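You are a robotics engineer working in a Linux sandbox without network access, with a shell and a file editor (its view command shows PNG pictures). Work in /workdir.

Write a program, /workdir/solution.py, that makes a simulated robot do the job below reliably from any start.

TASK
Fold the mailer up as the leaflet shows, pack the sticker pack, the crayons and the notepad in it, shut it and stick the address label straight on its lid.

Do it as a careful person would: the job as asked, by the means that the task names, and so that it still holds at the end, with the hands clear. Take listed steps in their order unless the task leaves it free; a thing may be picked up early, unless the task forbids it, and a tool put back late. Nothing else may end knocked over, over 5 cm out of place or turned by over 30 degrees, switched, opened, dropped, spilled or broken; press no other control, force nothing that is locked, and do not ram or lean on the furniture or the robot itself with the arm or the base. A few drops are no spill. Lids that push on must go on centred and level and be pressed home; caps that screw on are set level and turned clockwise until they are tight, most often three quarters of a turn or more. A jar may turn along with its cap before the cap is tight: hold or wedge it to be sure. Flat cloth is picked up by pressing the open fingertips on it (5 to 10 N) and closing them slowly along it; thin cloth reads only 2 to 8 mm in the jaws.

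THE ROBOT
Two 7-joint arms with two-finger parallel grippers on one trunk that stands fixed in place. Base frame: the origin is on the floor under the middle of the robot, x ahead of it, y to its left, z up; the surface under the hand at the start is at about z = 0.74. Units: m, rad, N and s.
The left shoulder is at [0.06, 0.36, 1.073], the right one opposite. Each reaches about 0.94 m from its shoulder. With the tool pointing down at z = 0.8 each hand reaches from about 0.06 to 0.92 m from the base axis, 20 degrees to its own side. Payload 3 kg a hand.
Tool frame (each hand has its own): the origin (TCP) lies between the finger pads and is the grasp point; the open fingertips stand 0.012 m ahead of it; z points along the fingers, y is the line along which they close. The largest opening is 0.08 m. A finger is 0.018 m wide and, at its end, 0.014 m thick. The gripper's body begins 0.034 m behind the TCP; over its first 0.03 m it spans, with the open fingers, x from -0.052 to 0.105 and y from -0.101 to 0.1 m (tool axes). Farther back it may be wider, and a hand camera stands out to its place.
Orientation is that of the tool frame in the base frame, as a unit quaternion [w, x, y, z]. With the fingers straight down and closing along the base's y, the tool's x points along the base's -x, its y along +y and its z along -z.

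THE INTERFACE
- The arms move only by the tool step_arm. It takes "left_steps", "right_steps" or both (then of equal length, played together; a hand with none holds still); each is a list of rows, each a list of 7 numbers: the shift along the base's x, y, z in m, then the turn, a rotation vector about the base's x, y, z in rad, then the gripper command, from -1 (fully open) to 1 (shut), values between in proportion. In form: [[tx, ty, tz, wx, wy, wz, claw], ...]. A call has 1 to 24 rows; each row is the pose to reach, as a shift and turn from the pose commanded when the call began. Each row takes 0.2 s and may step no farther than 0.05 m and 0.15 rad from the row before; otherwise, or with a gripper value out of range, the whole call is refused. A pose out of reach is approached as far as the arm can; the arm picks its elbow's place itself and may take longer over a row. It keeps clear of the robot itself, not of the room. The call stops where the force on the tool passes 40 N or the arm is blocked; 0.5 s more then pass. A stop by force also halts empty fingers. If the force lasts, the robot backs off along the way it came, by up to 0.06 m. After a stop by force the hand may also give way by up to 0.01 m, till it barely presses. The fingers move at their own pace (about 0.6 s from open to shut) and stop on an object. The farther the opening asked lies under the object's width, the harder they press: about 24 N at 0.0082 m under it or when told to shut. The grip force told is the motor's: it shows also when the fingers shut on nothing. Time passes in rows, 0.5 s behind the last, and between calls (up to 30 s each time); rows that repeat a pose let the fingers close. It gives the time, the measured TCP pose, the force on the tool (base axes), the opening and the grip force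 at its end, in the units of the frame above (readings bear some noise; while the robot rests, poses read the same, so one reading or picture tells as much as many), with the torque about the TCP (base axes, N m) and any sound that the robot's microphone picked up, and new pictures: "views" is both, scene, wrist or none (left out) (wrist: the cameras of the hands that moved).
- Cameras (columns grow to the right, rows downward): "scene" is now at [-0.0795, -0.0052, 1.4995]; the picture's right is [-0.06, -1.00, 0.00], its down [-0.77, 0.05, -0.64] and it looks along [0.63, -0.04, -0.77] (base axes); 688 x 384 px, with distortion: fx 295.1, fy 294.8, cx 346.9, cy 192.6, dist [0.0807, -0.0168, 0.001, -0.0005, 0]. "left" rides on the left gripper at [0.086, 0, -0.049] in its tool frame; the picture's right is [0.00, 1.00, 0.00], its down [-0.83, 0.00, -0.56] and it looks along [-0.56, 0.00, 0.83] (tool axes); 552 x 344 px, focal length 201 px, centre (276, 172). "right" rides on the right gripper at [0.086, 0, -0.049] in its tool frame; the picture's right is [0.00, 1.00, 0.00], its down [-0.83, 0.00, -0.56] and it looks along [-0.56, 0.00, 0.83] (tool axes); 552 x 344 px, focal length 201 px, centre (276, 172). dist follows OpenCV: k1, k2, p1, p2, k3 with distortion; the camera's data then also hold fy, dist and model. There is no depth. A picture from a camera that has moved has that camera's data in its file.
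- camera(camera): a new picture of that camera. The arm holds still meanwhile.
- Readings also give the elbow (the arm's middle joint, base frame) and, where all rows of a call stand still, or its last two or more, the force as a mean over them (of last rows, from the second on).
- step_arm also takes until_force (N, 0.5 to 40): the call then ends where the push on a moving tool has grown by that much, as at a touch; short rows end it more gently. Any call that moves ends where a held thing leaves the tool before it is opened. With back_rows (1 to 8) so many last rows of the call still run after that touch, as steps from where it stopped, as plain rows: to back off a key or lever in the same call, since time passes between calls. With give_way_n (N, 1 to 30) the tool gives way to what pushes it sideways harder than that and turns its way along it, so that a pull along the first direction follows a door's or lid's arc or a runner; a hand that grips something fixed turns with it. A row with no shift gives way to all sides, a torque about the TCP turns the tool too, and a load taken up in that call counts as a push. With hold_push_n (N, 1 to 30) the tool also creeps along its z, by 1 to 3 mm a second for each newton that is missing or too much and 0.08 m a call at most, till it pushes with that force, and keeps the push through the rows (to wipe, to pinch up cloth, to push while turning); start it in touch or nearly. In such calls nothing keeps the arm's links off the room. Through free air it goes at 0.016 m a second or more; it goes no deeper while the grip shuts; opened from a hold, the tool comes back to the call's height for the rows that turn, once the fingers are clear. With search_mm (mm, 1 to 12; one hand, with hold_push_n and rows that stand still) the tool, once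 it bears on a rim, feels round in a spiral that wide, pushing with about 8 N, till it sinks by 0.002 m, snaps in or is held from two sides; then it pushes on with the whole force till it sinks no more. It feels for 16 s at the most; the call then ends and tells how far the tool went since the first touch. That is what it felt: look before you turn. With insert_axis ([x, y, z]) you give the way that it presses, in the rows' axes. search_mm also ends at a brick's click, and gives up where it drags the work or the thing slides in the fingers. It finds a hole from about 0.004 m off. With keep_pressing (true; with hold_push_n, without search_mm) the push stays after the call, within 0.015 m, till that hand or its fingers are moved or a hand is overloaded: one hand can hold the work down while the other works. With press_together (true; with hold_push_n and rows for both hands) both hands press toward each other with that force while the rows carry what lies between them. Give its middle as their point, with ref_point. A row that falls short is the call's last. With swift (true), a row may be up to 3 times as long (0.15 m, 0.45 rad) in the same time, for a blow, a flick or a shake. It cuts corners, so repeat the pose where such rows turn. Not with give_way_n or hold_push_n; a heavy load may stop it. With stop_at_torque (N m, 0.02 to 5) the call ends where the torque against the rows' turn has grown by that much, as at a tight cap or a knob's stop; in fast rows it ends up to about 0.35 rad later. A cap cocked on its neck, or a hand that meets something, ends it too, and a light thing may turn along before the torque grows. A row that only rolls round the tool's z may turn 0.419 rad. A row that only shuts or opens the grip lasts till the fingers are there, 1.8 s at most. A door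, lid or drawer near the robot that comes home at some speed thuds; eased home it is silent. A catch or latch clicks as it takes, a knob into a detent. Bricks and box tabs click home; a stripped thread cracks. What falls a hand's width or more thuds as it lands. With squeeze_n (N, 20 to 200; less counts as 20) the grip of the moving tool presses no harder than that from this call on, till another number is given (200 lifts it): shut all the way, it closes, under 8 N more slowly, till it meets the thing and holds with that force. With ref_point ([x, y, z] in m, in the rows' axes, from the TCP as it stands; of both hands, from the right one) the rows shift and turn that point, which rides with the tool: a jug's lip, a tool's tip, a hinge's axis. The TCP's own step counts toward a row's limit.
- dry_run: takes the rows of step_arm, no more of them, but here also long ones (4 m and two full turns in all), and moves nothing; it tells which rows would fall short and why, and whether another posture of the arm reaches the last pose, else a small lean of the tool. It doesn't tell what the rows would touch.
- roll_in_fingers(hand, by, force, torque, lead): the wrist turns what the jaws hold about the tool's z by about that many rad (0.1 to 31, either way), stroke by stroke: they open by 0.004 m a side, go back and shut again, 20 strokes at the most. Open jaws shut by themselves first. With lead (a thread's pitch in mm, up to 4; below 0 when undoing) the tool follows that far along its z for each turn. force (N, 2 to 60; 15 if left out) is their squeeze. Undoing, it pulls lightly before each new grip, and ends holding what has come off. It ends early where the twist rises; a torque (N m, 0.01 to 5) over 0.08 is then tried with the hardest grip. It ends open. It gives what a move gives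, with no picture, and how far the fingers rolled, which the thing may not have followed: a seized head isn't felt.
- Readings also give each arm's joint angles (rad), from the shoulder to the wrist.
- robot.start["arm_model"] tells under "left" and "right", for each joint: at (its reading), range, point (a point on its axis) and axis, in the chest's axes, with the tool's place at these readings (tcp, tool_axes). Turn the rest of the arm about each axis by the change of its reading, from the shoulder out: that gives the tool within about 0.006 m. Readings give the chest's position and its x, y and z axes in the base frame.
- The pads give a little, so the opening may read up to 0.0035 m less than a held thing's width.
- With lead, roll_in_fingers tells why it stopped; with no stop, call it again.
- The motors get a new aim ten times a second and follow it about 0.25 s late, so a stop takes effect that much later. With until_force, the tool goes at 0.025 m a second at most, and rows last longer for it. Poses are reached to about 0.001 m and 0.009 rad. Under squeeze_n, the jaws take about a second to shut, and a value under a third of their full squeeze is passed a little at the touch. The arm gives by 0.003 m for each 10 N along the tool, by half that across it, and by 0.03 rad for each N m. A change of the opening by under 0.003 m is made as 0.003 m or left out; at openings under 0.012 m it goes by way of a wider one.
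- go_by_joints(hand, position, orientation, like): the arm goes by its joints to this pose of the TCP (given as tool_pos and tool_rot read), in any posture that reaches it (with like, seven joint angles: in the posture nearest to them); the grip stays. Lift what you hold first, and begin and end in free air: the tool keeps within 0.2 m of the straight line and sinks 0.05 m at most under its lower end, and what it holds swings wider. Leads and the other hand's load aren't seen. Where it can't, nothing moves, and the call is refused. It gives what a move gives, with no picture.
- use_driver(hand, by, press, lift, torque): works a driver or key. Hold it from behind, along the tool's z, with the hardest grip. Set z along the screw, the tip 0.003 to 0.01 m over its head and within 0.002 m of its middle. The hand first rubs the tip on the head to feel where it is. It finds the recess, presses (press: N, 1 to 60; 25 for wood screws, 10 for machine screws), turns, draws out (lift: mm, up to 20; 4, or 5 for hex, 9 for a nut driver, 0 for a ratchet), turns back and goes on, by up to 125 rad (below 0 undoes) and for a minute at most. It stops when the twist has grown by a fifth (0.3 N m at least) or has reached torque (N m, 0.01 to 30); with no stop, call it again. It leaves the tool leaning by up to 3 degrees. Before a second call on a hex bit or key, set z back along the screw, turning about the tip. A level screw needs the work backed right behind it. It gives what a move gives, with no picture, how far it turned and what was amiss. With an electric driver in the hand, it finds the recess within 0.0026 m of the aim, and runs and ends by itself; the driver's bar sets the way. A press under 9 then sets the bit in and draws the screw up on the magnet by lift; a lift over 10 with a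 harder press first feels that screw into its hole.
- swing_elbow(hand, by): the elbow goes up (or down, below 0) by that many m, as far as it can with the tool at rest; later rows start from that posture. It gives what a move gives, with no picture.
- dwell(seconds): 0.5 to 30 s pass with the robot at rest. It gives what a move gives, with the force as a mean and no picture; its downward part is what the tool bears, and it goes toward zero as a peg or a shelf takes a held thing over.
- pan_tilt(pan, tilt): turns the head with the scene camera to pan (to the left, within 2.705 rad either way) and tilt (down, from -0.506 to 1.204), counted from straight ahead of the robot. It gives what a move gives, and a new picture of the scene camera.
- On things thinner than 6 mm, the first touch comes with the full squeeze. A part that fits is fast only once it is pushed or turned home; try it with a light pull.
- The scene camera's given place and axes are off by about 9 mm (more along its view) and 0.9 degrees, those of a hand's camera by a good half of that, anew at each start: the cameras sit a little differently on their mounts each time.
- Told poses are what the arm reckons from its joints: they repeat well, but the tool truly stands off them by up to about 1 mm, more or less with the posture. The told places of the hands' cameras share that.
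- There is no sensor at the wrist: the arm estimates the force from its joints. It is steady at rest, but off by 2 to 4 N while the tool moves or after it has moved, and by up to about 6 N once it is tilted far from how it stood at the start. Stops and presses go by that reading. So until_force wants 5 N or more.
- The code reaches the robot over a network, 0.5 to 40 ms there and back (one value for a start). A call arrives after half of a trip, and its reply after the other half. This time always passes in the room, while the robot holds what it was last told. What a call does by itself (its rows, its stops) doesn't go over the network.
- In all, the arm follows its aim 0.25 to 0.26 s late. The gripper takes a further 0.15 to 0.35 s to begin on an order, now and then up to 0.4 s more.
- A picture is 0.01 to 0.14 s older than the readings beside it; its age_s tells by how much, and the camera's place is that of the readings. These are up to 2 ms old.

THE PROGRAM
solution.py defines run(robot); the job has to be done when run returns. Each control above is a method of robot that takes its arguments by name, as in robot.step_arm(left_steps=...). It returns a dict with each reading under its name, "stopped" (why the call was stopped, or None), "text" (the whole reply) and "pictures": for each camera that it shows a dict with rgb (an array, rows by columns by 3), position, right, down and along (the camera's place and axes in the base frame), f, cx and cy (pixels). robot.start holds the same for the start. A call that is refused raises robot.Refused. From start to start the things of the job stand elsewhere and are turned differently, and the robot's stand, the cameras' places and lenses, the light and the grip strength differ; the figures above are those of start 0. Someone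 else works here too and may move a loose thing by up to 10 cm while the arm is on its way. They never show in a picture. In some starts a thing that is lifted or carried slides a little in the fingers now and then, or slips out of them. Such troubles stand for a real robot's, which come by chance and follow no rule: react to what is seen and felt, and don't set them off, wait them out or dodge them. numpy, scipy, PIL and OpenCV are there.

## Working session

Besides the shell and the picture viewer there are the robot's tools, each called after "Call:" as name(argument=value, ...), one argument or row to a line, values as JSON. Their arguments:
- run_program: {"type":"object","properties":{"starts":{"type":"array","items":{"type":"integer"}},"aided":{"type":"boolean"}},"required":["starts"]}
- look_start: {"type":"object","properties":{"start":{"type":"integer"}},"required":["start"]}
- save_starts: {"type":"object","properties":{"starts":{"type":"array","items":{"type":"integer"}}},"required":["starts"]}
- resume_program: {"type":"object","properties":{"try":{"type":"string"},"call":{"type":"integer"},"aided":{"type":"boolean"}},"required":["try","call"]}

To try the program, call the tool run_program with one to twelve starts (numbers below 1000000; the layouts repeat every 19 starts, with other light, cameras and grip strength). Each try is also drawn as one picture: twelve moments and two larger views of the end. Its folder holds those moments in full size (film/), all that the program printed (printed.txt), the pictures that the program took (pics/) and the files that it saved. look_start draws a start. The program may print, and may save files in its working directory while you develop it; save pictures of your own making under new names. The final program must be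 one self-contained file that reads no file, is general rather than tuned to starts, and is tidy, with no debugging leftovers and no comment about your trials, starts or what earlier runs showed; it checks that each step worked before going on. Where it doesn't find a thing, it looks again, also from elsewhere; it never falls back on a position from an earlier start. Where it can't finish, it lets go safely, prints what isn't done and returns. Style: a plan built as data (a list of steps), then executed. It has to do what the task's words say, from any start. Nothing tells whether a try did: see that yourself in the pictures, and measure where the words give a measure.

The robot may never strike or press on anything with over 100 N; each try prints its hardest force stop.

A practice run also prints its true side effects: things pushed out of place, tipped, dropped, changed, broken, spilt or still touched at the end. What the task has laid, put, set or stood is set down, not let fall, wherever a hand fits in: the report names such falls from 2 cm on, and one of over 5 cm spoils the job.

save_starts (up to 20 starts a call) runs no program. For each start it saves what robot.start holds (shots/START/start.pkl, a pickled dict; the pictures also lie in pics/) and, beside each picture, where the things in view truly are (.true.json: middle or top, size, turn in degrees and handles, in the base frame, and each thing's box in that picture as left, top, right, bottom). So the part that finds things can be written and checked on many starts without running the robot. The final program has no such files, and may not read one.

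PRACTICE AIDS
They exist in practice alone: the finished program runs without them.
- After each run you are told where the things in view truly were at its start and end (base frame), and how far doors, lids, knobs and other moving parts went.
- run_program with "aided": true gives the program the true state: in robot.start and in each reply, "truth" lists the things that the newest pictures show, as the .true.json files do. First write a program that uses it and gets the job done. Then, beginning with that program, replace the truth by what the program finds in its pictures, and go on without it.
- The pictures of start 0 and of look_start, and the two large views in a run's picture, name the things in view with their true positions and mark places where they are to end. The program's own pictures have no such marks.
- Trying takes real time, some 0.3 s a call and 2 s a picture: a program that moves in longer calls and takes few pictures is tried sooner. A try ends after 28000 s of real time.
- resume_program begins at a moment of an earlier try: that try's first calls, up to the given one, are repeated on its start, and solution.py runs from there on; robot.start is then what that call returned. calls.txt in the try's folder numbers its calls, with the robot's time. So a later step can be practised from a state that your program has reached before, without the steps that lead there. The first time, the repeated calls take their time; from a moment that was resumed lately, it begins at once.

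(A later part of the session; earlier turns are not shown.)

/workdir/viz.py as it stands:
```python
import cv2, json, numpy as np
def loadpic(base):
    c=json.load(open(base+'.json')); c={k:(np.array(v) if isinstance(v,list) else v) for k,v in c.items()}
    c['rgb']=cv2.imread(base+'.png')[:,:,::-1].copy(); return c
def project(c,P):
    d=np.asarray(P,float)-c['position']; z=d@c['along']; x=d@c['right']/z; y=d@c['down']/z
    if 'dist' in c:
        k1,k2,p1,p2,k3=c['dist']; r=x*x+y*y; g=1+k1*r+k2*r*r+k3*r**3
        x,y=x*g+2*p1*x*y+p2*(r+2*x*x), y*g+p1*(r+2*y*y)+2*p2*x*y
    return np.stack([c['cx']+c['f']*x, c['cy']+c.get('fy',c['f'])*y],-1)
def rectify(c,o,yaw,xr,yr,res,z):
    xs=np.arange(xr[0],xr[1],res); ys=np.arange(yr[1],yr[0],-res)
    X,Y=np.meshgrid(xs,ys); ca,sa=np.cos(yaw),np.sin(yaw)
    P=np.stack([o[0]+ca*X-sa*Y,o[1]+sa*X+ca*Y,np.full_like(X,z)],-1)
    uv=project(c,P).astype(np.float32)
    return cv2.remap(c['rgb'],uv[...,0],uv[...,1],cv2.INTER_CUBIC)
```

View /workdir/tmp/a.png

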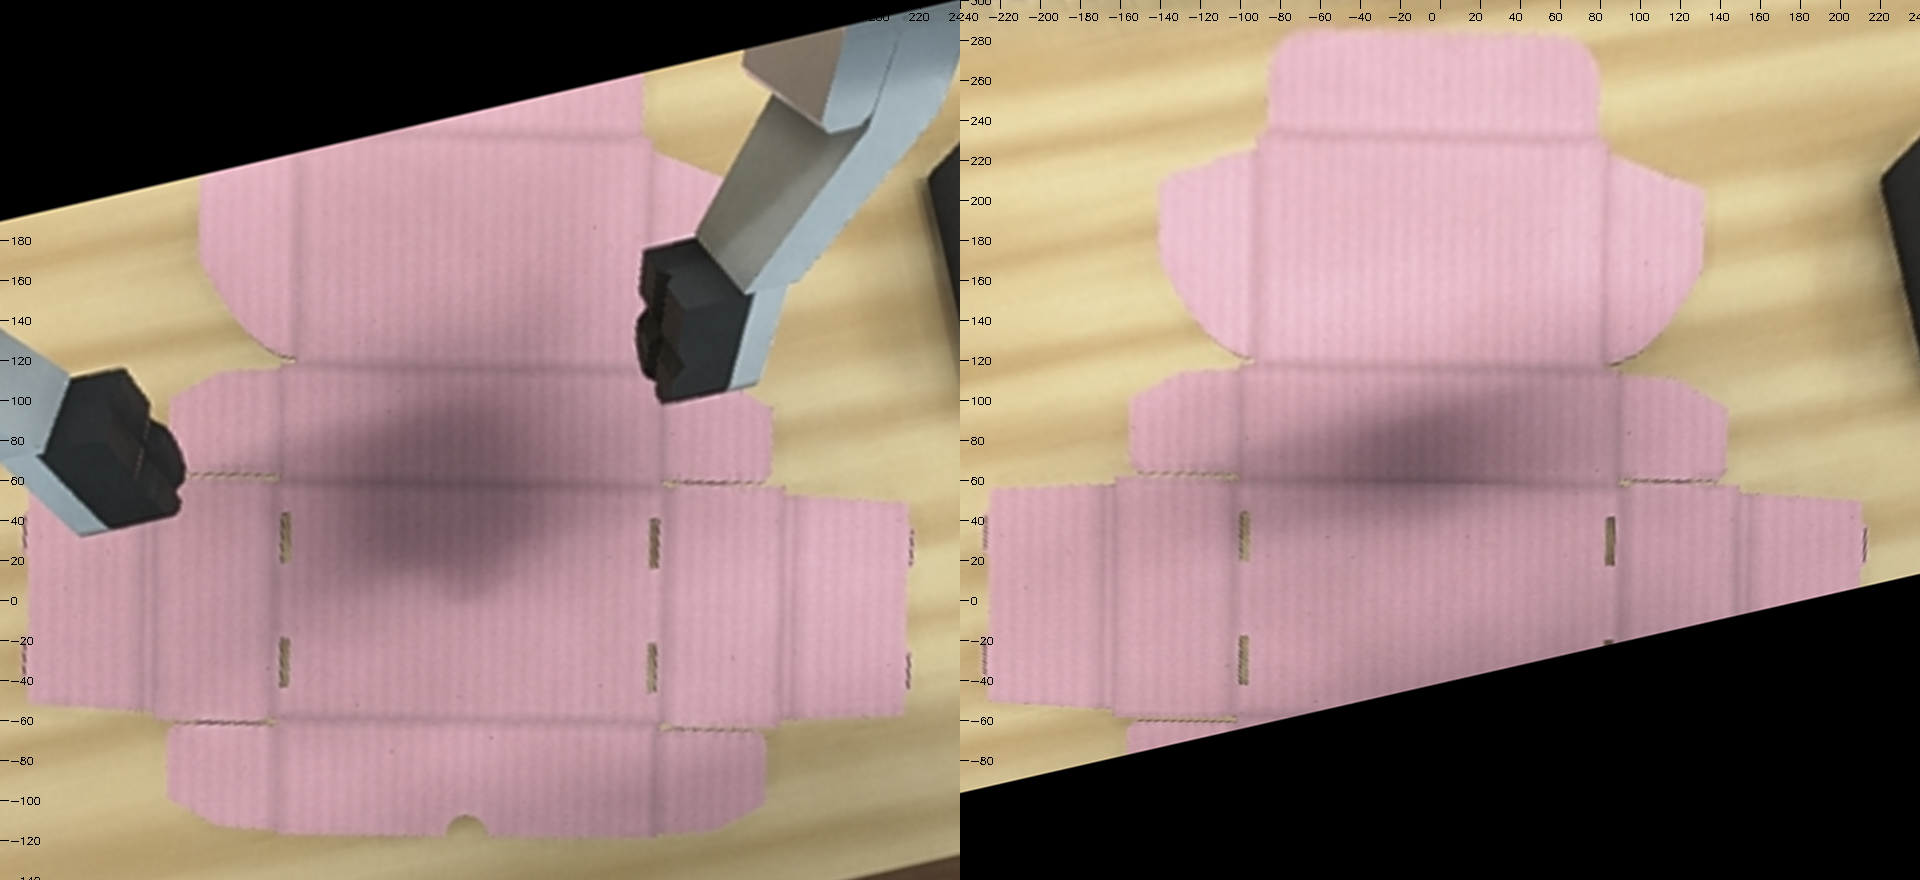

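```bash
cd /workdir; cat > dev.py <<'E'
import numpy as np, json, os, pickle
from scipy.spatial.transform import Rotation as Rot
HANDS=('left','right')
def q2R(q): return Rot.from_quat([q[1],q[2],q[3],q[0]]).as_matrix()
def unit(v): v=np.array(v,float); return v/np.linalg.norm(v)
def frame(z, y):
    z=unit(z); y=np.array(y,float); y=unit(y-z*(y@z))
    return np.column_stack([np.cross(y,z),y,z])
def rot(axis,deg): return Rot.from_rotvec(unit(axis)*np.radians(deg)).as_matrix()
def grip(w): return 1-2*w/0.08
class Bot:
    def __init__(s, robot):
        s.r=robot; s.last=robot.start
        s.p={h:np.array(robot.start[h+'_tool_pos']) for h in HANDS}
        s.R={h:q2R(robot.start[h+'_tool_rot']) for h in HANDS}
        s.g={h:(-1 if robot.start[h+'_opening']>0.075 else 1 if robot.start[h+'_opening']<0.006 else grip(robot.start[h+'_opening'])) for h in HANDS}
        s.o=np.zeros(3); s.M=np.eye(3); s.n=0
        s.logf=open('log.txt','w')
    def log(s,*a): print(*a,file=s.logf,flush=True)
    def set_frame(s,o,yaw): s.o=np.array(o,float); s.M=rot([0,0,1],yaw)
    def W(s,p): return s.o+s.M@(np.array(p,float)/1000)
    def L(s,p): return s.M.T@(np.array(p,float)-s.o)*1000
    def sync(s,h):
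        s.p[h]=np.array(s.last[h+'_tool_pos']); s.R[h]=q2R(s.last[h+'_tool_rot'])
    def tip(s,h): return s.L(np.array(s.last[h+'_tool_pos'])+q2R(s.last[h+'_tool_rot'])[:,2]*0.012)
    def force(s,h): return s.M.T@np.array(s.last[h+'_wrist_force'])
    def state(s):
        return ' | '.join(f"{h[0]} tip {np.round(s.tip(h),1)} F {np.round(s.force(h),1)} op {s.last[h+'_opening']*1000:.1f}" for h in HANDS)
    def pose(s,tip,z,y,off=(0,0,12)):
        """tip (mm, work frame): the place of tool point off."""
        R=s.M@frame(z,y); return s.W(tip)-R@np.array(off)/1000,R
    def poseR(s,tip,R,off=(0,0,12)):
        R=s.M@R; return s.W(tip)-R@np.array(off)/1000,R
    def path(s,paths,step=0.04,turn=0.12,hold=0,tag='',**k):
        """paths: hand -> list of (p,R[,g]) of equal length"""
        rows={h:[] for h in paths}; cur={h:(s.p[h],s.R[h],s.g[h]) for h in paths}
        for i in range(len(next(iter(paths.values())))):
            n=1; seg={}
            for h in paths:
                w=paths[h][i]; p0,R0,g0=cur[h]
                d=w[0]-p0; r=Rot.from_matrix(w[1]@R0.T).as_rotvec(); g=w[2] if len(w)>2 else g0
                n=max(n,int(np.ceil(np.linalg.norm(d)/step)),int(np.ceil(np.linalg.norm(r)/turn)))
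                seg[h]=(p0,R0,d,r,g); cur[h]=(w[0],w[1],g)
            for h,(p0,R0,d,r,g) in seg.items():
                rows[h]+=[(p0+d*j/n,Rot.from_rotvec(r*j/n).as_matrix()@R0,g) for j in range(1,n+1)]
        for h in rows: rows[h]+=[rows[h][-1]]*hold
        N=len(next(iter(rows.values())))
        views=k.pop('views',None)
        for a in range(0,N,24):
            arg={}
            for h in rows:
                arg[h+'_steps']=[[*map(float,p-s.p[h]),*map(float,Rot.from_matrix(R@s.R[h].T).as_rotvec()),float(g)] for p,R,g in rows[h][a:a+24]]
            if views and a+24>=N: arg['views']=views
            s.last=s.r.step_arm(**arg,**k); s.n+=1
            for h in rows: s.p[h],s.R[h],s.g[h]=rows[h][a:a+24][-1]
            t=s.last['text']; extra=[l for l in t.split('\n') if not l.startswith(('time','left_','right_','chest','head pan'))]
            s.log(s.n,tag,f"t={s.last['time']}",s.state(),s.last['stopped'] or '',' '.join(extra)[:300])
            if s.last['stopped'] or 'hold_push_n' in k:
                for h in rows: s.sync(h)
                if s.last['stopped']: break
        return s.last
    def go(s,h,pose,g=None,**k):
        return s.path({h:[tuple(pose)+((g,) if g is not None else ())]},**k)
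    def shift(s,h,d,g=None,**k):
        return s.go(h,(s.p[h]+s.M@np.array(d,float)/1000,s.R[h]),g,**k)
    def look(s,cam='scene',tag=''):
        r=s.r.camera(camera=cam); s.n+=1; s.truth(r,tag); return r
    def truth(s,r,tag=''):
        T=r.get('truth') or []
        if isinstance(T,dict): T=T.get('things',T)
        o=[]
        for t in T:
            if 'now' in t: o.append(f"{''.join(w[0] for w in t['name'].split()[1:]).upper()}={t['now']:.0f}")
            elif t['name']=='mailer': o.append(f"mailer {np.round(s.L(t['centre']))} yaw {t['yaw']} tilt {t['tilt']}")
        s.log('   truth',tag,' '.join(o))
E
cat > solution.py <<'E'
import sys; sys.path.insert(0,'/workdir')
from dev import *
def run(robot):
    b=Bot(robot)
    print(type(robot.start['truth']), str(robot.start['truth'])[:300])
    b.path({'right':[b.pose([500,-100,1000],[0,0,-1],[0,1,0])+(1,)],'left':[b.pose([500,220,1000],[0,-0.83,-0.56],[1,0,0])]})
    b.look('left')
    b.go('right',b.pose([500,-100,1000],[0,0,-1],[1,0,0]),-1)
    b.look('left')
    b.go('right',b.pose([500,-100,1000],[0,0,-1],[0,1,0]),-1)
    b.go('left',b.pose([500,120,1000],[0,-0.83,-0.56],[1,0,0]))
    b.look('left')
    b.go('right',b.pose([500,-100,1000],[0,0,-1],[-1,0,0]),1)
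    b.look('left')
E
```

```text
(no output)
```

Call:
run_program(
  starts=[0],
  aided=true,
)

```text
start 0: the program ran to its end; ended at 15 s after 9 calls; force stops 0; side effects: none; picture: runs/003_start0/film.png
truly, at the start (base frame, m): mailer middle [0.471, -0.109, 0.741], turned -103.0 degrees; sticker pack middle [0.639, 0.254, 0.752], turned -17.0 degrees; mailer inside top [0.475, -0.11, 0.743], turned -103.0 degrees; crayons middle [0.662, 0.329, 0.753], turned -15.0 degrees; notepad middle [0.616, 0.176, 0.752], turned -18.0 degrees; address label middle [0.531, -0.439, 0.815], turned -89.0 degrees; order tray middle [0.64, 0.255, 0.745], turned -17.0 degrees; mailer left inner wall middle [0.516, 0.078, 0.741], turned to 0.0 degrees (shut 90.0, open 0.0); mailer right wall top middle [0.434, -0.264, 0.741], turned to 0.0 degrees (shut 90.0, open 0.0); mailer right outer wall middle [0.441, -0.233, 0.741], turned to -0.0 degrees (shut 90.0, open 0.0); mailer right back ear middle [0.527, -0.247, 0.741], turned to 0.0 degrees (shut 90.0, open 0.0); mailer right inner wall middle [0.426, -0.295, 0.741], turned to 0.0 degrees (shut 90.0, open 0.0); mailer left wall top middle [0.508, 0.047, 0.741], turned to 0.0 degrees (shut 90.0, open 0.0); mailer right front ear middle [0.358, -0.206, 0.741], turned to -0.0 degrees (shut 90.0, open 0.0); mailer right lid wing middle [0.616, -0.255, 0.741], turned to 0.0 degrees (shut 90.0, open 0.0); label feeder middle [0.572, -0.438, 0.777], turned -89.0 degrees
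truly, at the end (base frame, m): mailer middle [0.471, -0.109, 0.741], turned -103.0 degrees; sticker pack middle [0.639, 0.254, 0.752], turned -17.0 degrees; mailer inside top [0.475, -0.11, 0.743], turned -103.0 degrees; crayons middle [0.662, 0.329, 0.753], turned -15.0 degrees; notepad middle [0.616, 0.176, 0.752], turned -18.0 degrees; address label middle [0.531, -0.439, 0.815], turned -89.0 degrees; mailer left inner wall middle [0.516, 0.078, 0.741], turned to 0.0 degrees (shut 90.0, open 0.0); mailer back wall middle [0.557, -0.129, 0.741], turned to -0.0 degrees (shut 90.0, open 0.0); mailer left wall top middle [0.508, 0.047, 0.741], turned to 0.0 degrees (shut 90.0, open 0.0); mailer left outer wall middle [0.501, 0.015, 0.741], turned to -0.0 degrees (shut 90.0, open 0.0); mailer front wall middle [0.386, -0.088, 0.741], turned to 0.0 degrees (shut 90.0, open 0.0); mailer left back ear middle [0.583, -0.011, 0.741], turned to 0.0 degrees (shut 90.0, open 0.0); mailer left front ear middle [0.415, 0.029, 0.741], turned to -0.0 degrees (shut 90.0, open 0.0); mailer right outer wall middle [0.441, -0.233, 0.741], turned to -0.0 degrees (shut 90.0, open 0.0); mailer lid middle [0.64, -0.149, 0.741], turned to -0.0 degrees (shut 90.0, open 0.0); mailer right back ear middle [0.527, -0.247, 0.741], turned to 0.0 degrees (shut 90.0, open 0.0)
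truly, parts that move: mailer left inner wall turns from 90 (shut) to 0 (open) degrees: 0 at the start, 0 to 0 on the way, 0 at the end; mailer right wall top turns from 90 (shut) to 0 (open) degrees: 0 at the start, 0 to 0 on the way, 0 at the end; mailer right outer wall turns from 90 (shut) to 0 (open) degrees: -0 at the start, -0 to -0 on the way, -0 at the end; mailer right back ear turns from 90 (shut) to 0 (open) degrees: 0 at the start, 0 to 0 on the way, 0 at the end; mailer right inner wall turns from 90 (shut) to 0 (open) degrees: 0 at the start, 0 to 0 on the way, 0 at the end; mailer left wall top turns from 90 (shut) to 0 (open) degrees: 0 at the start, 0 to 0 on the way, 0 at the end; mailer right front ear turns from 90 (shut) to 0 (open) degrees: -0 at the start, -0 to -0 on the way, -0 at the end; mailer right lid wing turns from 90 (shut) to 0 (open) degrees: 0 at the start, 0 to 0 on the way, 0 at the end
<class 'list'> [{'name': 'mailer', 'centre': [0.471, -0.109, 0.741], 'size': [0.196, 0.118, 0.003], 'yaw': -103.0, 'tilt': 0, 'foot_top_z': [0.74, 0.743]}, {'name': 'sticker pack', 'centre': [0.639, 0.254, 0.752], 'size': [0.1, 0.05, 0.017], 'yaw': -17.0, 'tilt': 0, 'foot_top_z': [0.744, 0.761]}, {'name': 'mailer
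```

```bash
cd /workdir; cat > show.py <<'E'
import sys,glob,os,cv2,numpy as np
# show.py [run] [pattern] [cols] [scale] [first] [last] : montage of a run's pictures, and its log
a=sys.argv[1:]+['']*7
runs=sorted(glob.glob('runs/*'))
run=runs[-1] if a[0] in('','-') else [r for r in runs if os.path.basename(r).startswith(a[0])][-1]
fs=[f for f in sorted(glob.glob(run+'/pics/*'+(a[1] if a[1]!='-' else '')+'*.png')) if '/000_' not in f]
cols=int(a[2] or 3); sc=float(a[3] or 1); fs=fs[int(a[4] or 0):int(a[5] or 999)]
ims=[]
for f in fs:
    i=cv2.imread(f)
    if 'scene' in f: i=cv2.resize(i[int(os.environ.get('Y0',70)):,int(os.environ.get('X0',210)):][:200,:321],(552,344),interpolation=cv2.INTER_CUBIC)
    else: i=i[::-1,::-1].copy()
    cv2.putText(i,os.path.basename(f)[:-4],(3,14),0,0.5,(0,0,255),1); ims.append(i)
if ims:
    while len(ims)%cols: ims.append(np.zeros_like(ims[0]))
    M=np.vstack([np.hstack(ims[i:i+cols]) for i in range(0,len(ims),cols)])
    cv2.imwrite('tmp/a.png',cv2.resize(M,None,fx=sc,fy=sc,interpolation=cv2.INTER_AREA if sc<1 else cv2.INTER_CUBIC))
print(run,len(fs))
E
python3 show.py - left 2 1.4; ls runs/003_start0; cat runs/003_start0/log.txt; ls
```

```text
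runs/003_start0 4
calls.txt
film
film.png
log.txt
pics
printed.txt
solution.py
1  t=3.5 l tip [ 499.8  219.8 1000.2] F [ 0.6  0.9 -0.5] op 80.0 | r tip [499.6 -99.8 999.6] F [ 0.5 -1.6 -0.9] op 0.0  left joints allow a turn about the tool's z of: [1.222, -4.363] right joints allow a turn about the tool's z of: [1.396, -4.014]
   truth  mailer [ 471. -109.  741.] yaw -103.0 tilt 0 BW=-0 FW=0 LOW=-0 LBE=0 ROW=-0 LIW=0 LWT=0 RBE=0 L=-0
3  t=7.1 l tip [499.9 219.8 999.9] F [ 1.   0.4 -1.9] op 80.0 | r tip [ 500.  -100.8  999.6] F [-0.7 -1.8 -0.7] op 80.0  right joints allow a turn about the tool's z of: [0.0, -5.585]
   truth  mailer [ 471. -109.  741.] yaw -103.0 tilt 0 BW=-0 FW=0 LOW=-0 LBE=0 ROW=-0 LIW=0 LWT=0 RBE=0 L=-0
5  t=10.5 l tip [499.8 219.7 999.9] F [ 0.7  0.5 -1.9] op 80.0 | r tip [ 499.9 -100.1  999.9] F [ 1.7 -1.2  0. ] op 80.0  right joints allow a turn about the tool's z of: [1.571, -4.014]
6  t=11.6 l tip [500.2 119.5 999.7] F [ 1.4  0.7 -1.9] op 80.0 | r tip [499.7 -99.9 999.9] F [ 1.6 -0.9  0.1] op 80.0  left joints allow a turn about the tool's z of: [1.396, -4.189]
   truth  mailer [ 471. -109.  741.] yaw -103.0 tilt 0 LIW=0 BW=-0 LWT=0 LOW=-0 FW=0 LBE=0 LFE=-0 ROW=-0 RBE=0 L=-0
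8  t=14.9 l tip [500.2 120.  999.5] F [ 1.4  1.  -1.4] op 80.0 | r tip [ 500.2 -100.  1000. ] F [ 0.1 -0.7  0.1] op 0.0  right joints allow a turn about the tool's z of: [3.142, -2.443]
   truth  mailer [ 471. -109.  741.] yaw -103.0 tilt 0 LIW=0 BW=-0 LWT=0 LOW=-0 FW=0 LBE=0 LFE=-0 ROW=-0 L=-0 RBE=0
__pycache__
dev.py
pics
runs
shots
show.py
solution.py
start0
tmp
tools_montage.py
viz.py
```

View /workdir/tmp/a.png

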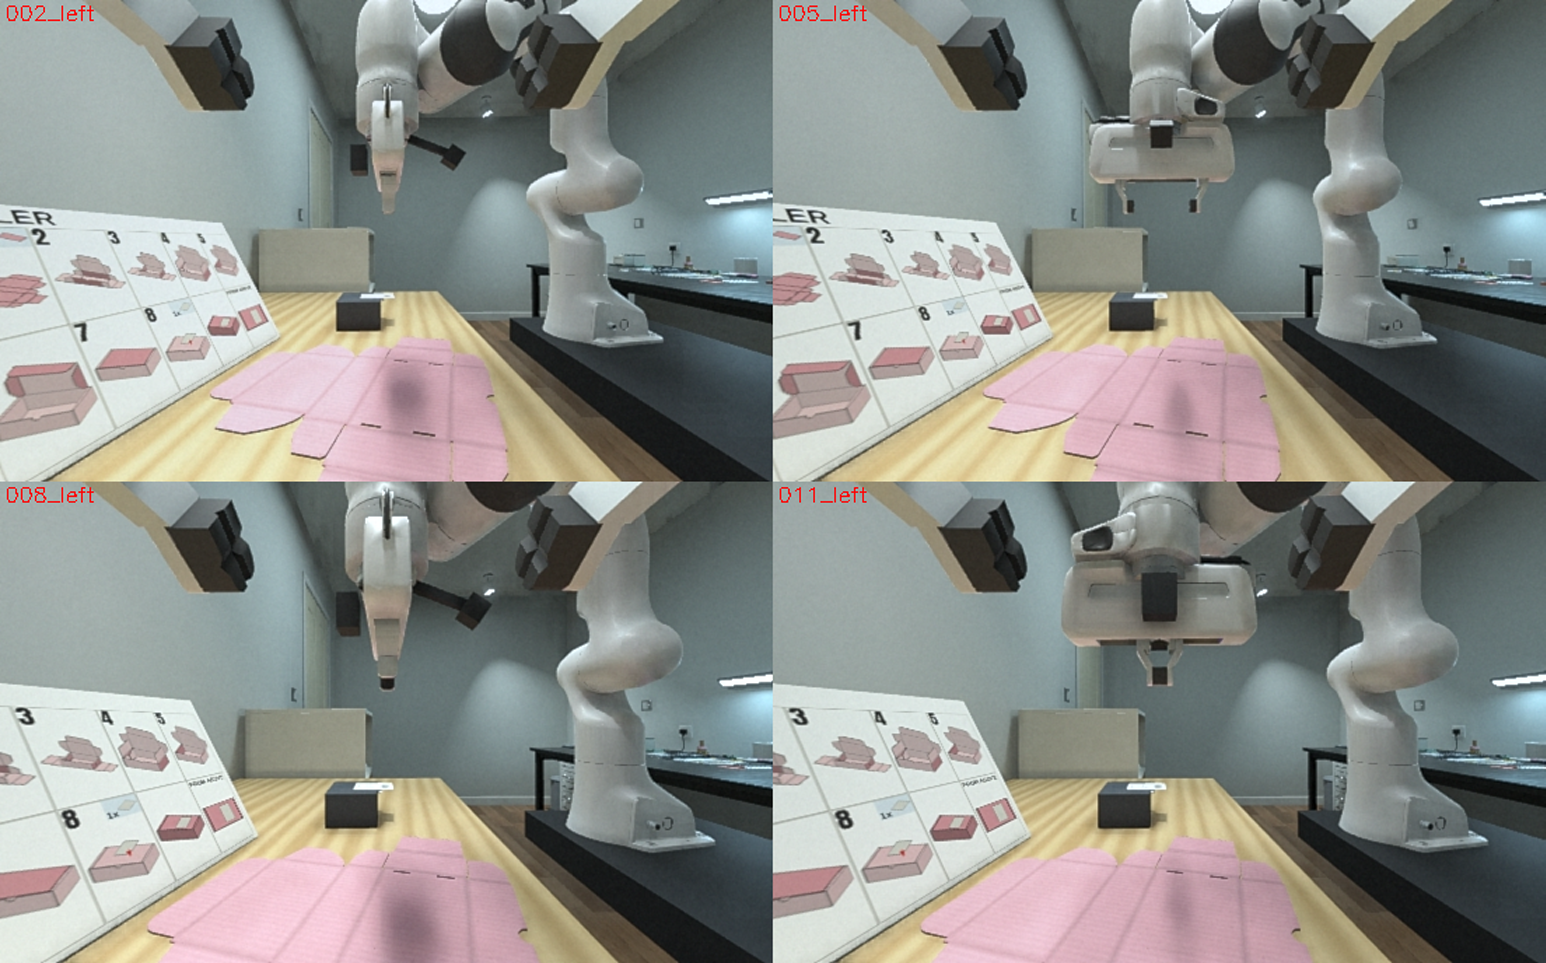

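```bash
cd /workdir; python3 - <<'E'
from viz import *
out=[]
for n,y0 in (('008',-0.1),('011',-0.1),('005',-0.1)):
    c=loadpic(f'runs/003_start0/pics/{n}_left')
    xs=np.arange(0.62,0.38,-0.0004); zs=np.arange(1.23,0.98,-0.0004)
    X,Z=np.meshgrid(xs,zs); P=np.stack([X,np.full_like(X,y0),Z],-1)
    uv=project(c,P).astype(np.float32); I=cv2.remap(c['rgb'],uv[...,0],uv[...,1],cv2.INTER_CUBIC)
    for k in range(-120,121,20):
        u=int((k+120)*2.5); cv2.line(I,(u,0),(u,I.shape[0]),(0,255,0),1) if k%40==0 else None; cv2.putText(I,str(k),(u-12,615),0,0.35,(255,0,0))
    for k in range(0,231,20):
        v=int((230-k)*2.5); cv2.line(I,(0,v),(600,v),(0,255,0)); cv2.putText(I,str(k),(10,v-2),0,0.35,(255,0,0))
    out.append(I)
cv2.imwrite('tmp/a.png',np.hstack(out)[:,:,::-1])
E
```

```text
(no output)
```

View /workdir/tmp/a.png

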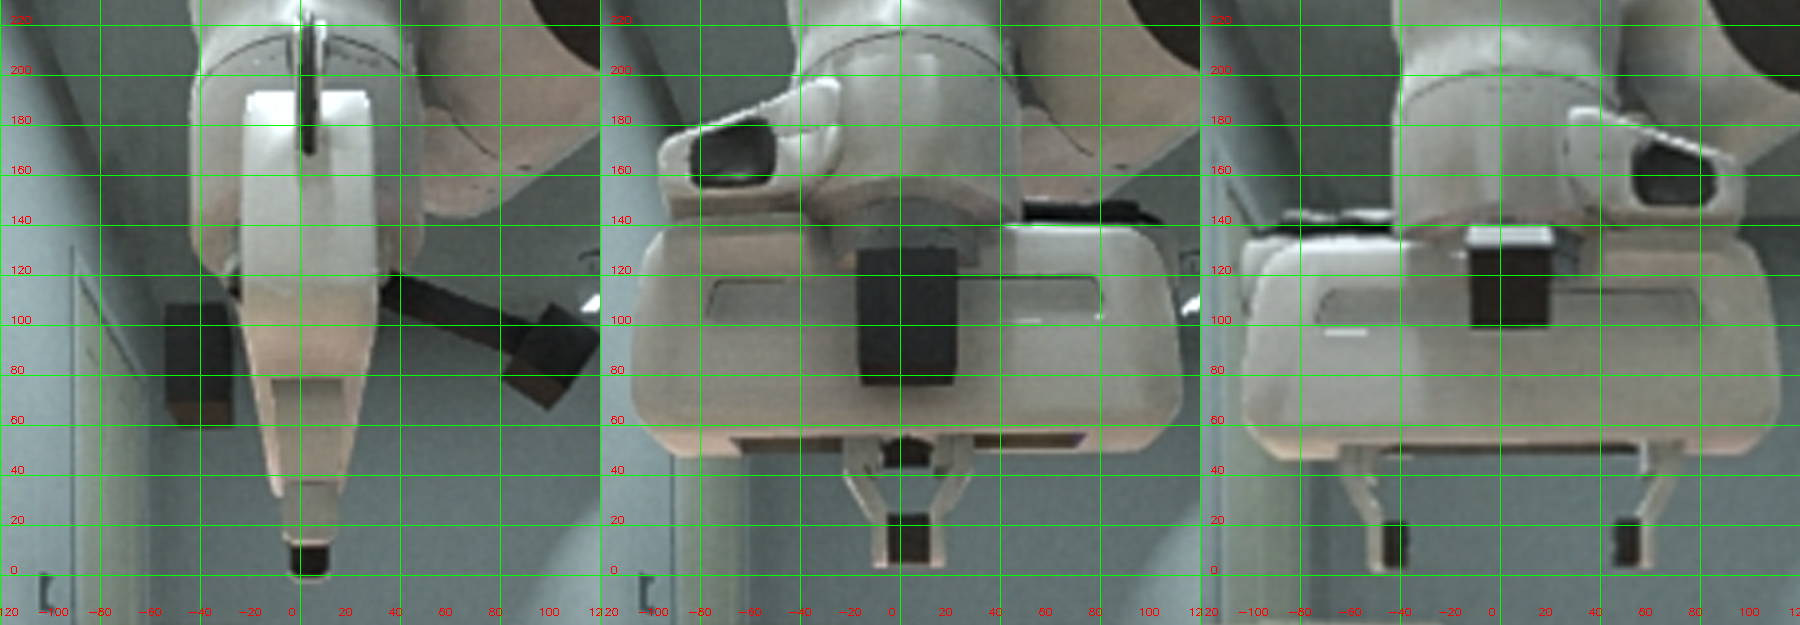

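```bash
cd /workdir; cat > solution.py <<'E'
import sys; sys.path.insert(0,'/workdir')
from dev import *
def run(robot):
    b=Bot(robot)
    b.set_frame([0.471,-0.109,0.74],-103)
    D=[0,0,-1]
    # tool y = -X : camera toward the robot
    b.path({'left':[b.pose([-40,0,60],D,[0,-1,0])+(1,)],'right':[b.pose([245,0,150],D,[0,1,0])+(1,)]})
    b.path({'left':[b.pose([-40,0,8],D,[0,-1,0])]})
    b.path({'left':[b.pose([-40,0,-5],D,[0,-1,0])]},step=0.002,until_force=8,tag='touch')
    b.shift('left',[0,0,0],hold=4,hold_push_n=15,keep_pressing=True,tag='press')
    z=[0.05,0,-1]
    b.go('right',b.pose([225,0,6],z,[0,1,0],off=(-9,0,12)))
    b.go('right',b.pose([225,0,-5],z,[0,1,0],off=(-9,0,12)),step=0.001,until_force=6,tag='table')
    b.shift('right',[0,0,0],hold=3)
    for i in range(4):
        b.shift('right',[0,0,0.5],hold=3)
    b.look('right'); b.look('scene')
E
```

```text
(no output)
```

Call:
run_program(
  starts=[0],
  aided=true,
)

```text
start 0: the program ran to its end; ended at 20 s after 13 calls; force stops 0; side effects: mailer is still touched; picture: runs/004_start0/film.png
truly, at the start (base frame, m): mailer middle [0.471, -0.109, 0.741], turned -103.0 degrees; sticker pack middle [0.639, 0.254, 0.752], turned -17.0 degrees; mailer inside top [0.475, -0.11, 0.743], turned -103.0 degrees; crayons middle [0.662, 0.329, 0.753], turned -15.0 degrees; notepad middle [0.616, 0.176, 0.752], turned -18.0 degrees; address label middle [0.531, -0.439, 0.815], turned -89.0 degrees; order tray middle [0.64, 0.255, 0.745], turned -17.0 degrees; mailer left inner wall middle [0.516, 0.078, 0.741], turned to 0.0 degrees (shut 90.0, open 0.0); mailer right wall top middle [0.434, -0.264, 0.741], turned to 0.0 degrees (shut 90.0, open 0.0); mailer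 right outer wall middle [0.441, -0.233, 0.741], turned to -0.0 degrees (shut 90.0, open 0.0); mailer right back ear middle [0.527, -0.247, 0.741], turned to 0.0 degrees (shut 90.0, open 0.0); mailer right inner wall middle [0.426, -0.295, 0.741], turned to 0.0 degrees (shut 90.0, open 0.0); mailer left wall top middle [0.508, 0.047, 0.741], turned to 0.0 degrees (shut 90.0, open 0.0); mailer right front ear middle [0.358, -0.206, 0.741], turned to -0.0 degrees (shut 90.0, open 0.0); mailer right lid wing middle [0.616, -0.255, 0.741], turned to 0.0 degrees (shut 90.0, open 0.0); label feeder middle [0.572, -0.438, 0.777], turned -89.0 degrees
truly, at the end (base frame, m): mailer middle [0.471, -0.109, 0.741], turned -103.0 degrees; sticker pack middle [0.639, 0.254, 0.752], turned -17.0 degrees; crayons middle [0.662, 0.329, 0.753], turned -15.0 degrees; notepad middle [0.616, 0.176, 0.752], turned -18.0 degrees; mailer right inner wall middle [0.427, -0.295, 0.741], turned to 0.0 degrees (shut 90.0, open 0.0); mailer right wall top middle [0.434, -0.264, 0.742], turned to -0.0 degrees (shut 90.0, open 0.0); mailer right outer wall middle [0.441, -0.233, 0.741], turned to 0.0 degrees (shut 90.0, open 0.0); mailer left outer wall middle [0.501, 0.015, 0.741], turned to 0.0 degrees (shut 90.0, open 0.0); mailer back wall middle [0.557, -0.13, 0.741], turned to 0.0 degrees (shut 90.0, open 0.0); mailer front wall middle [0.386, -0.089, 0.742], turned to 0.0 degrees (shut 90.0, open 0.0); mailer left back ear middle [0.584, -0.012, 0.742], turned to 0.0 degrees (shut 90.0, open 0.0); mailer left front ear middle [0.415, 0.029, 0.742], turned to 0.0 degrees (shut 90.0, open 0.0); mailer left wall top middle [0.508, 0.046, 0.742], turned to -0.0 degrees (shut 90.0, open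 0.0); mailer right back ear middle [0.527, -0.247, 0.742], turned to 0.0 degrees (shut 90.0, open 0.0); mailer right front ear middle [0.359, -0.206, 0.742], turned to 0.0 degrees (shut 90.0, open 0.0); mailer left inner wall middle [0.516, 0.077, 0.742], turned to -0.0 degrees (shut 90.0, open 0.0)
truly, parts that move: mailer left inner wall turns from 90 (shut) to 0 (open) degrees: 0 at the start, 0 to 0 on the way, -0 at the end; mailer right wall top turns from 90 (shut) to 0 (open) degrees: 0 at the start, 0 to 0 on the way, -0 at the end; mailer right outer wall turns from 90 (shut) to 0 (open) degrees: -0 at the start, -0 to -0 on the way, 0 at the end; mailer right back ear turns from 90 (shut) to 0 (open) degrees: 0 at the start, 0 to 0 on the way, 0 at the end; mailer right inner wall turns from 90 (shut) to 0 (open) degrees: 0 at the start, 0 to 0 on the way, 0 at the end; mailer left wall top turns from 90 (shut) to 0 (open) degrees: 0 at the start, 0 to 0 on the way, -0 at the end; mailer right front ear turns from 90 (shut) to 0 (open) degrees: -0 at the start, -0 to -0 on the way, 0 at the end; mailer right lid wing turns from 90 (shut) to 0 (open) degrees: 0 at the start, 0 to 0 on the way, 0 at the end
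```

```bash
cd /workdir; python3 show.py - - 2 1.2; cat runs/004_start0/log.txt
```

```text
runs/004_start0 2
1  t=4.3 l tip [-41.1  -0.1  60.3] F [-1.5  1.  -0.2] op 0.0 | r tip [ 2.44e+02 -1.00e-01  1.50e+02] F [ 1.2  1.2 -1.1] op 0.0  left joints allow a turn about the tool's z of: [6.283, -0.524] right joints allow a turn about the tool's z of: [0.349, -6.283]
2  t=5.9 l tip [-39.9   0.1   8.2] F [-0.4 -0.7  0.7] op 0.0 | r tip [ 2.441e+02 -1.000e-01  1.500e+02] F [ 1.   1.7 -1.1] op 0.0  left joints allow a turn about the tool's z of: [6.283, -0.524]
3 touch t=7.8 l tip [-39.5   0.2   2.9] F [ 0.7 -1.   0.6] op 0.0 | r tip [ 2.442e+02 -1.000e-01  1.500e+02] F [ 0.7  1.2 -1.2] op 0.0 stopped in row 7 (left hand): the force on the tool changed by as much as was asked; the commanded pose now lies on the row's line, as far along as the tool got left joints allow a turn about the tool's z of: [6.283, -0.524] stopped in row 7 (left hand): the force on the tool changed by as much as was asked; the commanded pose now lies on the row's line, as far along as the tool got
4 press t=9.3 l tip [-39.3   0.6   2.7] F [-0.6 -3.4 14.3] op 0.0 | r tip [244.1  -0.3 150.2] F [ 0.6  1.6 -1.3] op 0.0  left joints allow a turn about the tool's z of: [6.283, -0.524]
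5  t=10.9 l tip [-39.2   0.6   2.8] F [-0.6 -3.8 14.7] op 0.0 | r tip [215.4  -0.5   5.7] F [ 0.9  1.8 -0.9] op 0.0  right joints allow a turn about the tool's z of: [0.524, -6.283]
6 table t=12.4 l tip [-39.2   0.6   2.7] F [-1.  -4.4 16.9] op 0.0 | r tip [215.1  -0.3   4.2] F [ 0.4  2.2 -0.5] op 0.0 stopped in row 5 (right hand): the force on the tool changed by as much as was asked; the commanded pose now lies on the row's line, as far along as the tool got right joints allow a turn about the tool's z of: [0.524, -6.283] stopped in row 5 (right hand): the force on the tool changed by as much as was asked; the commanded pose now lies on the row's line, as far along as the tool got
7  t=14.4 l tip [-39.2   0.6   2.7] F [-0.4 -3.3 14.2] op 0.0 | r tip [ 2.156e+02 -2.000e-01  4.100e+00] F [-1.   1.9  1. ] op 0.0  right joints allow a turn about the tool's z of: [0.524, -6.283]
8  t=15.8 l tip [-39.2   0.6   2.7] F [-0.3 -3.5 14. ] op 0.0 | r tip [215.6  -0.3   4.2] F [-0.2  2.2 -0.8] op 0.0  right joints allow a turn about the tool's z of: [0.524, -6.283]
9  t=17.1 l tip [-39.2   0.6   2.7] F [-0.4 -3.4 14.2] op 0.0 | r tip [215.5  -0.3   4.2] F [ 0.   2.5 -0.8] op 0.0  right joints allow a turn about the tool's z of: [0.524, -6.283]
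10  t=18.4 l tip [-39.2   0.6   2.7] F [-0.4 -3.3 14.2] op 0.0 | r tip [215.6  -0.6   5.1] F [ 0.7  2.5 -1.2] op 0.0  right joints allow a turn about the tool's z of: [0.524, -6.283]
11  t=19.7 l tip [-39.2   0.7   2.7] F [-0.4 -3.4 14.1] op 0.0 | r tip [215.6  -0.6   5.1] F [ 0.3  2.6 -1.1] op 0.0  right joints allow a turn about the tool's z of: [0.524, -6.283]
   truth  mailer [0. 0. 1.] yaw -103.0 tilt 0 RIW=0 RWT=-0 ROW=0 LOW=0 BW=0 FW=0 LBE=0 LFE=0 LWT=-0 RBE=0
   truth  mailer [0. 0. 1.] yaw -103.0 tilt 0 RIW=0 RWT=-0 ROW=0 LOW=0 BW=0 FW=0 LBE=0 LFE=0 LWT=-0 RBE=0 RFE=0 LIW=-0
```

View /workdir/tmp/a.png

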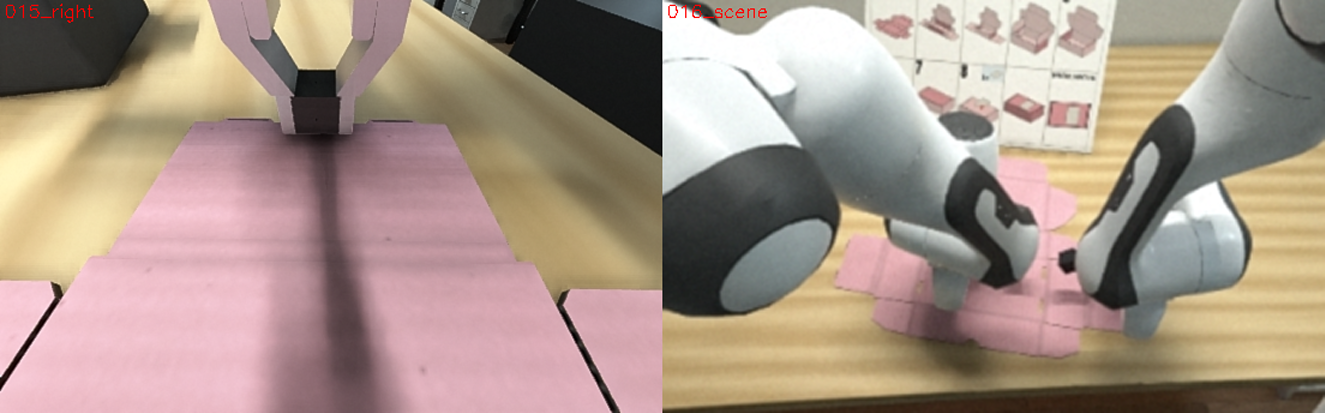

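```bash
cd /workdir; python3 - <<'E'
s=open('dev.py').read()
s=s.replace("""return ' | '.join(f"{h[0]} tip {np.round(s.tip(h),1)} F {np.round(s.force(h),1)} op {s.last[h+'_opening']*1000:.1f}" for h in HANDS)""",
"""f=lambda v:','.join(f'{x:.1f}' for x in v)
        return ' | '.join(f"{h[0]} {f(s.tip(h))} F {f(s.force(h))} o{s.last[h+'_opening']*1000:.0f}" for h in HANDS)""")
s=s.replace("if not l.startswith(('time','left_','right_','chest','head pan'))]","if not l.startswith(('time','left_','right_','chest','head pan','stopped')) and 'joints allow' not in l]")
s=s.replace("""f"t={s.last['time']}",s.state(),s.last['stopped'] or '',""","""f"t={s.last['time']}",s.state(),(s.last['stopped'] or '').split(';')[0].replace('the force on the tool changed by as much as was asked','touch').replace('stopped in ',''),""")
open('dev.py','w').write(s)
E
cat > solution.py <<'E'
import sys; sys.path.insert(0,'/workdir')
from dev import *
def run(robot):
    b=Bot(robot)
    b.set_frame([0.471,-0.109,0.74],-103)
    D=[0,0,-1]
    b.path({'left':[b.pose([-40,0,60],D,[0,-1,0])+(1,)],'right':[b.pose([245,0,150],D,[0,1,0])+(1,)]})
    b.path({'left':[b.pose([-40,0,8],D,[0,-1,0])]})
    b.path({'left':[b.pose([-40,0,-5],D,[0,-1,0])]},step=0.002,until_force=8,tag='touch')
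    b.shift('left',[0,0,0],hold=4,hold_push_n=15,keep_pressing=True,tag='press')
    z=[0.05,0,-1]; E=(9,0,12)
    b.go('right',b.pose([227,0,6],z,[0,1,0],off=E))
    b.go('right',b.pose([227,0,-5],z,[0,1,0],off=E),step=0.001,until_force=6,tag='table')
    b.shift('right',[-12,0,0.2],step=0.001,until_force=6,tag='edge')
    e=b.L(b.p['right']+b.R['right']@np.array(E)/1000); b.log('edge',e)
    r=e[0]-98.3-1.2
    def P(a,lean):
        a=np.radians(a); return b.pose([98.3+r*np.cos(a),0,e[2]+r*np.sin(a)],[np.sin(np.radians(lean)),0,-np.cos(np.radians(lean))],[0,1,0],off=E)
    b.path({'right':[P(0,3)]},hold=2,tag='push')
    b.path({'right':[P(a,3) for a in (0.5,1,2,3,4,5)]},tag='lift')
    b.look('right')
    b.path({'right':[P(a,3-(a-5)) for a in range(6,21)]},tag='lift')
    b.look('right')
    b.path({'right':[P(a,3-(a-5)) for a in range(22,46,2)]},tag='lift')
    b.look('right'); b.look('scene')
E
```

```text
(no output)
```

Call:
run_program(
  starts=[0],
  aided=true,
)

```text
start 0: the program ran to its end; ended at 24 s after 15 calls; force stops 0; side effects: mailer is still touched; picture: runs/005_start0/film.png
truly, at the start (base frame, m): mailer middle [0.471, -0.109, 0.741], turned -103.0 degrees; sticker pack middle [0.639, 0.254, 0.752], turned -17.0 degrees; mailer inside top [0.475, -0.11, 0.743], turned -103.0 degrees; crayons middle [0.662, 0.329, 0.753], turned -15.0 degrees; notepad middle [0.616, 0.176, 0.752], turned -18.0 degrees; address label middle [0.531, -0.439, 0.815], turned -89.0 degrees; order tray middle [0.64, 0.255, 0.745], turned -17.0 degrees; mailer left inner wall middle [0.516, 0.078, 0.741], turned to 0.0 degrees (shut 90.0, open 0.0); mailer right wall top middle [0.434, -0.264, 0.741], turned to 0.0 degrees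 (shut 90.0, open 0.0); mailer right outer wall middle [0.441, -0.233, 0.741], turned to -0.0 degrees (shut 90.0, open 0.0); mailer right back ear middle [0.527, -0.247, 0.741], turned to 0.0 degrees (shut 90.0, open 0.0); mailer right inner wall middle [0.426, -0.295, 0.741], turned to 0.0 degrees (shut 90.0, open 0.0); mailer left wall top middle [0.508, 0.047, 0.741], turned to 0.0 degrees (shut 90.0, open 0.0); mailer right front ear middle [0.358, -0.206, 0.741], turned to -0.0 degrees (shut 90.0, open 0.0); mailer right lid wing middle [0.616, -0.255, 0.741], turned to 0.0 degrees (shut 90.0, open 0.0); label feeder middle [0.572, -0.438, 0.777], turned -89.0 degrees
truly, at the end (base frame, m): mailer middle [0.471, -0.109, 0.741], turned -103.0 degrees; sticker pack middle [0.639, 0.254, 0.752], turned -17.0 degrees; mailer inside top [0.475, -0.11, 0.743], turned -103.0 degrees; crayons middle [0.662, 0.329, 0.753], turned -15.0 degrees; notepad middle [0.616, 0.176, 0.752], turned -18.0 degrees; mailer left outer wall middle [0.501, 0.015, 0.741], turned to 0.0 degrees (shut 90.0, open 0.0); mailer right inner wall middle [0.427, -0.295, 0.741], turned to -0.0 degrees (shut 90.0, open 0.0); mailer back wall middle [0.557, -0.13, 0.741], turned to 0.0 degrees (shut 90.0, open 0.0); mailer front wall middle [0.386, -0.089, 0.742], turned to 0.0 degrees (shut 90.0, open 0.0); mailer right wall top middle [0.434, -0.264, 0.741], turned to -0.0 degrees (shut 90.0, open 0.0); mailer right outer wall middle [0.441, -0.233, 0.741], turned to 0.0 degrees (shut 90.0, open 0.0); mailer left back ear middle [0.584, -0.012, 0.742], turned to 0.0 degrees (shut 90.0, open 0.0); mailer left front ear middle [0.415, 0.029, 0.742], turned to 0.0 degrees (shut 90.0, open 0.0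); mailer left wall top middle [0.509, 0.046, 0.742], turned to -0.0 degrees (shut 90.0, open 0.0); mailer right back ear middle [0.527, -0.247, 0.742], turned to 0.0 degrees (shut 90.0, open 0.0); mailer right front ear middle [0.359, -0.206, 0.742], turned to 0.0 degrees (shut 90.0, open 0.0)
truly, parts that move: mailer left inner wall turns from 90 (shut) to 0 (open) degrees: 0 at the start, 0 to 0 on the way, -0 at the end; mailer right wall top turns from 90 (shut) to 0 (open) degrees: 0 at the start, 0 to 0 on the way, -0 at the end; mailer right outer wall turns from 90 (shut) to 0 (open) degrees: -0 at the start, -0 to -0 on the way, 0 at the end; mailer right back ear turns from 90 (shut) to 0 (open) degrees: 0 at the start, 0 to 0 on the way, 0 at the end; mailer right inner wall turns from 90 (shut) to 0 (open) degrees: 0 at the start, 0 to 0 on the way, -0 at the end; mailer left wall top turns from 90 (shut) to 0 (open) degrees: 0 at the start, 0 to 0 on the way, -0 at the end; mailer right front ear turns from 90 (shut) to 0 (open) degrees: -0 at the start, -0 to -0 on the way, 0 at the end; mailer right lid wing turns from 90 (shut) to 0 (open) degrees: 0 at the start, 0 to 0 on the way, 0 at the end
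```

```bash
cd /workdir; python3 show.py - - 2 1; cat $(ls -d runs/* | tail -1)/log.txt
```

```text
runs/005_start0 4
1  t=4.3 l -41.1,-0.1,60.3 F -1.5,1.0,-0.2 o0 | r 244.0,-0.1,150.0 F 1.2,1.2,-1.1 o0  
2  t=5.9 l -39.9,0.1,8.2 F -0.4,-0.7,0.7 o0 | r 244.1,-0.1,150.0 F 1.0,1.7,-1.1 o0  
3 touch t=7.8 l -39.5,0.2,2.9 F 0.7,-1.0,0.6 o0 | r 244.2,-0.1,150.0 F 0.7,1.2,-1.2 o0 row 7 (left hand): touch 
4 press t=9.3 l -39.3,0.6,2.7 F -0.6,-3.4,14.3 o0 | r 244.1,-0.3,150.2 F 0.6,1.6,-1.3 o0  
5  t=10.7 l -39.2,0.6,2.8 F 1.2,-3.9,14.5 o0 | r 234.6,0.4,6.9 F 0.1,1.0,-0.4 o0  
6 table t=13.0 l -39.2,0.6,2.7 F -0.3,-3.7,14.9 o0 | r 235.4,-0.7,1.2 F 1.0,1.8,-0.4 o0 row 9 (right hand): touch 
7 edge t=14.8 l -39.2,0.6,2.7 F 0.3,-3.3,13.7 o0 | r 231.7,-0.4,1.1 F 0.5,0.6,-0.1 o0 row 6 (right hand): touch 
edge [222.72487943  -0.41674547   0.66805662]
8 push t=15.9 l -39.2,0.6,2.7 F -0.4,-3.5,14.6 o0 | r 230.5,0.2,1.3 F 0.3,0.1,-0.1 o0  
9 lift t=17.6 l -39.2,0.6,2.7 F -0.4,-3.2,14.2 o0 | r 230.4,-0.1,11.3 F 0.8,0.6,-0.7 o0  
   truth  mailer [0. 0. 1.] yaw -103.0 tilt 0 RIW=-0 RWT=-0 LOW=0 BW=0 FW=0 ROW=0 LBE=0 LFE=0 LWT=-0 RBE=0
11 lift t=21.1 l -39.1,0.7,2.8 F -0.5,-2.5,13.3 o0 | r 222.8,0.4,41.0 F 0.8,0.4,0.1 o0  
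   truth  mailer [0. 0. 1.] yaw -103.0 tilt 0 RIW=-0 RWT=-0 LOW=0 BW=0 FW=0 ROW=0 LBE=0 LFE=0 LWT=-0 RBE=0
13 lift t=24.1 l -39.1,0.7,2.7 F -0.8,-3.5,14.3 o0 | r 194.8,0.0,80.9 F 0.9,-0.6,0.0 o0  
   truth  mailer [0. 0. 1.] yaw -103.0 tilt 0 LOW=0 RIW=-0 BW=0 FW=0 RWT=-0 ROW=0 LBE=0 LFE=0 LWT=-0 RBE=0
   truth  mailer [0. 0. 1.] yaw -103.0 tilt 0 LOW=0 RIW=-0 BW=0 FW=0 RWT=-0 ROW=0 LBE=0 LFE=0 LWT=-0 RBE=0 RFE=0
```

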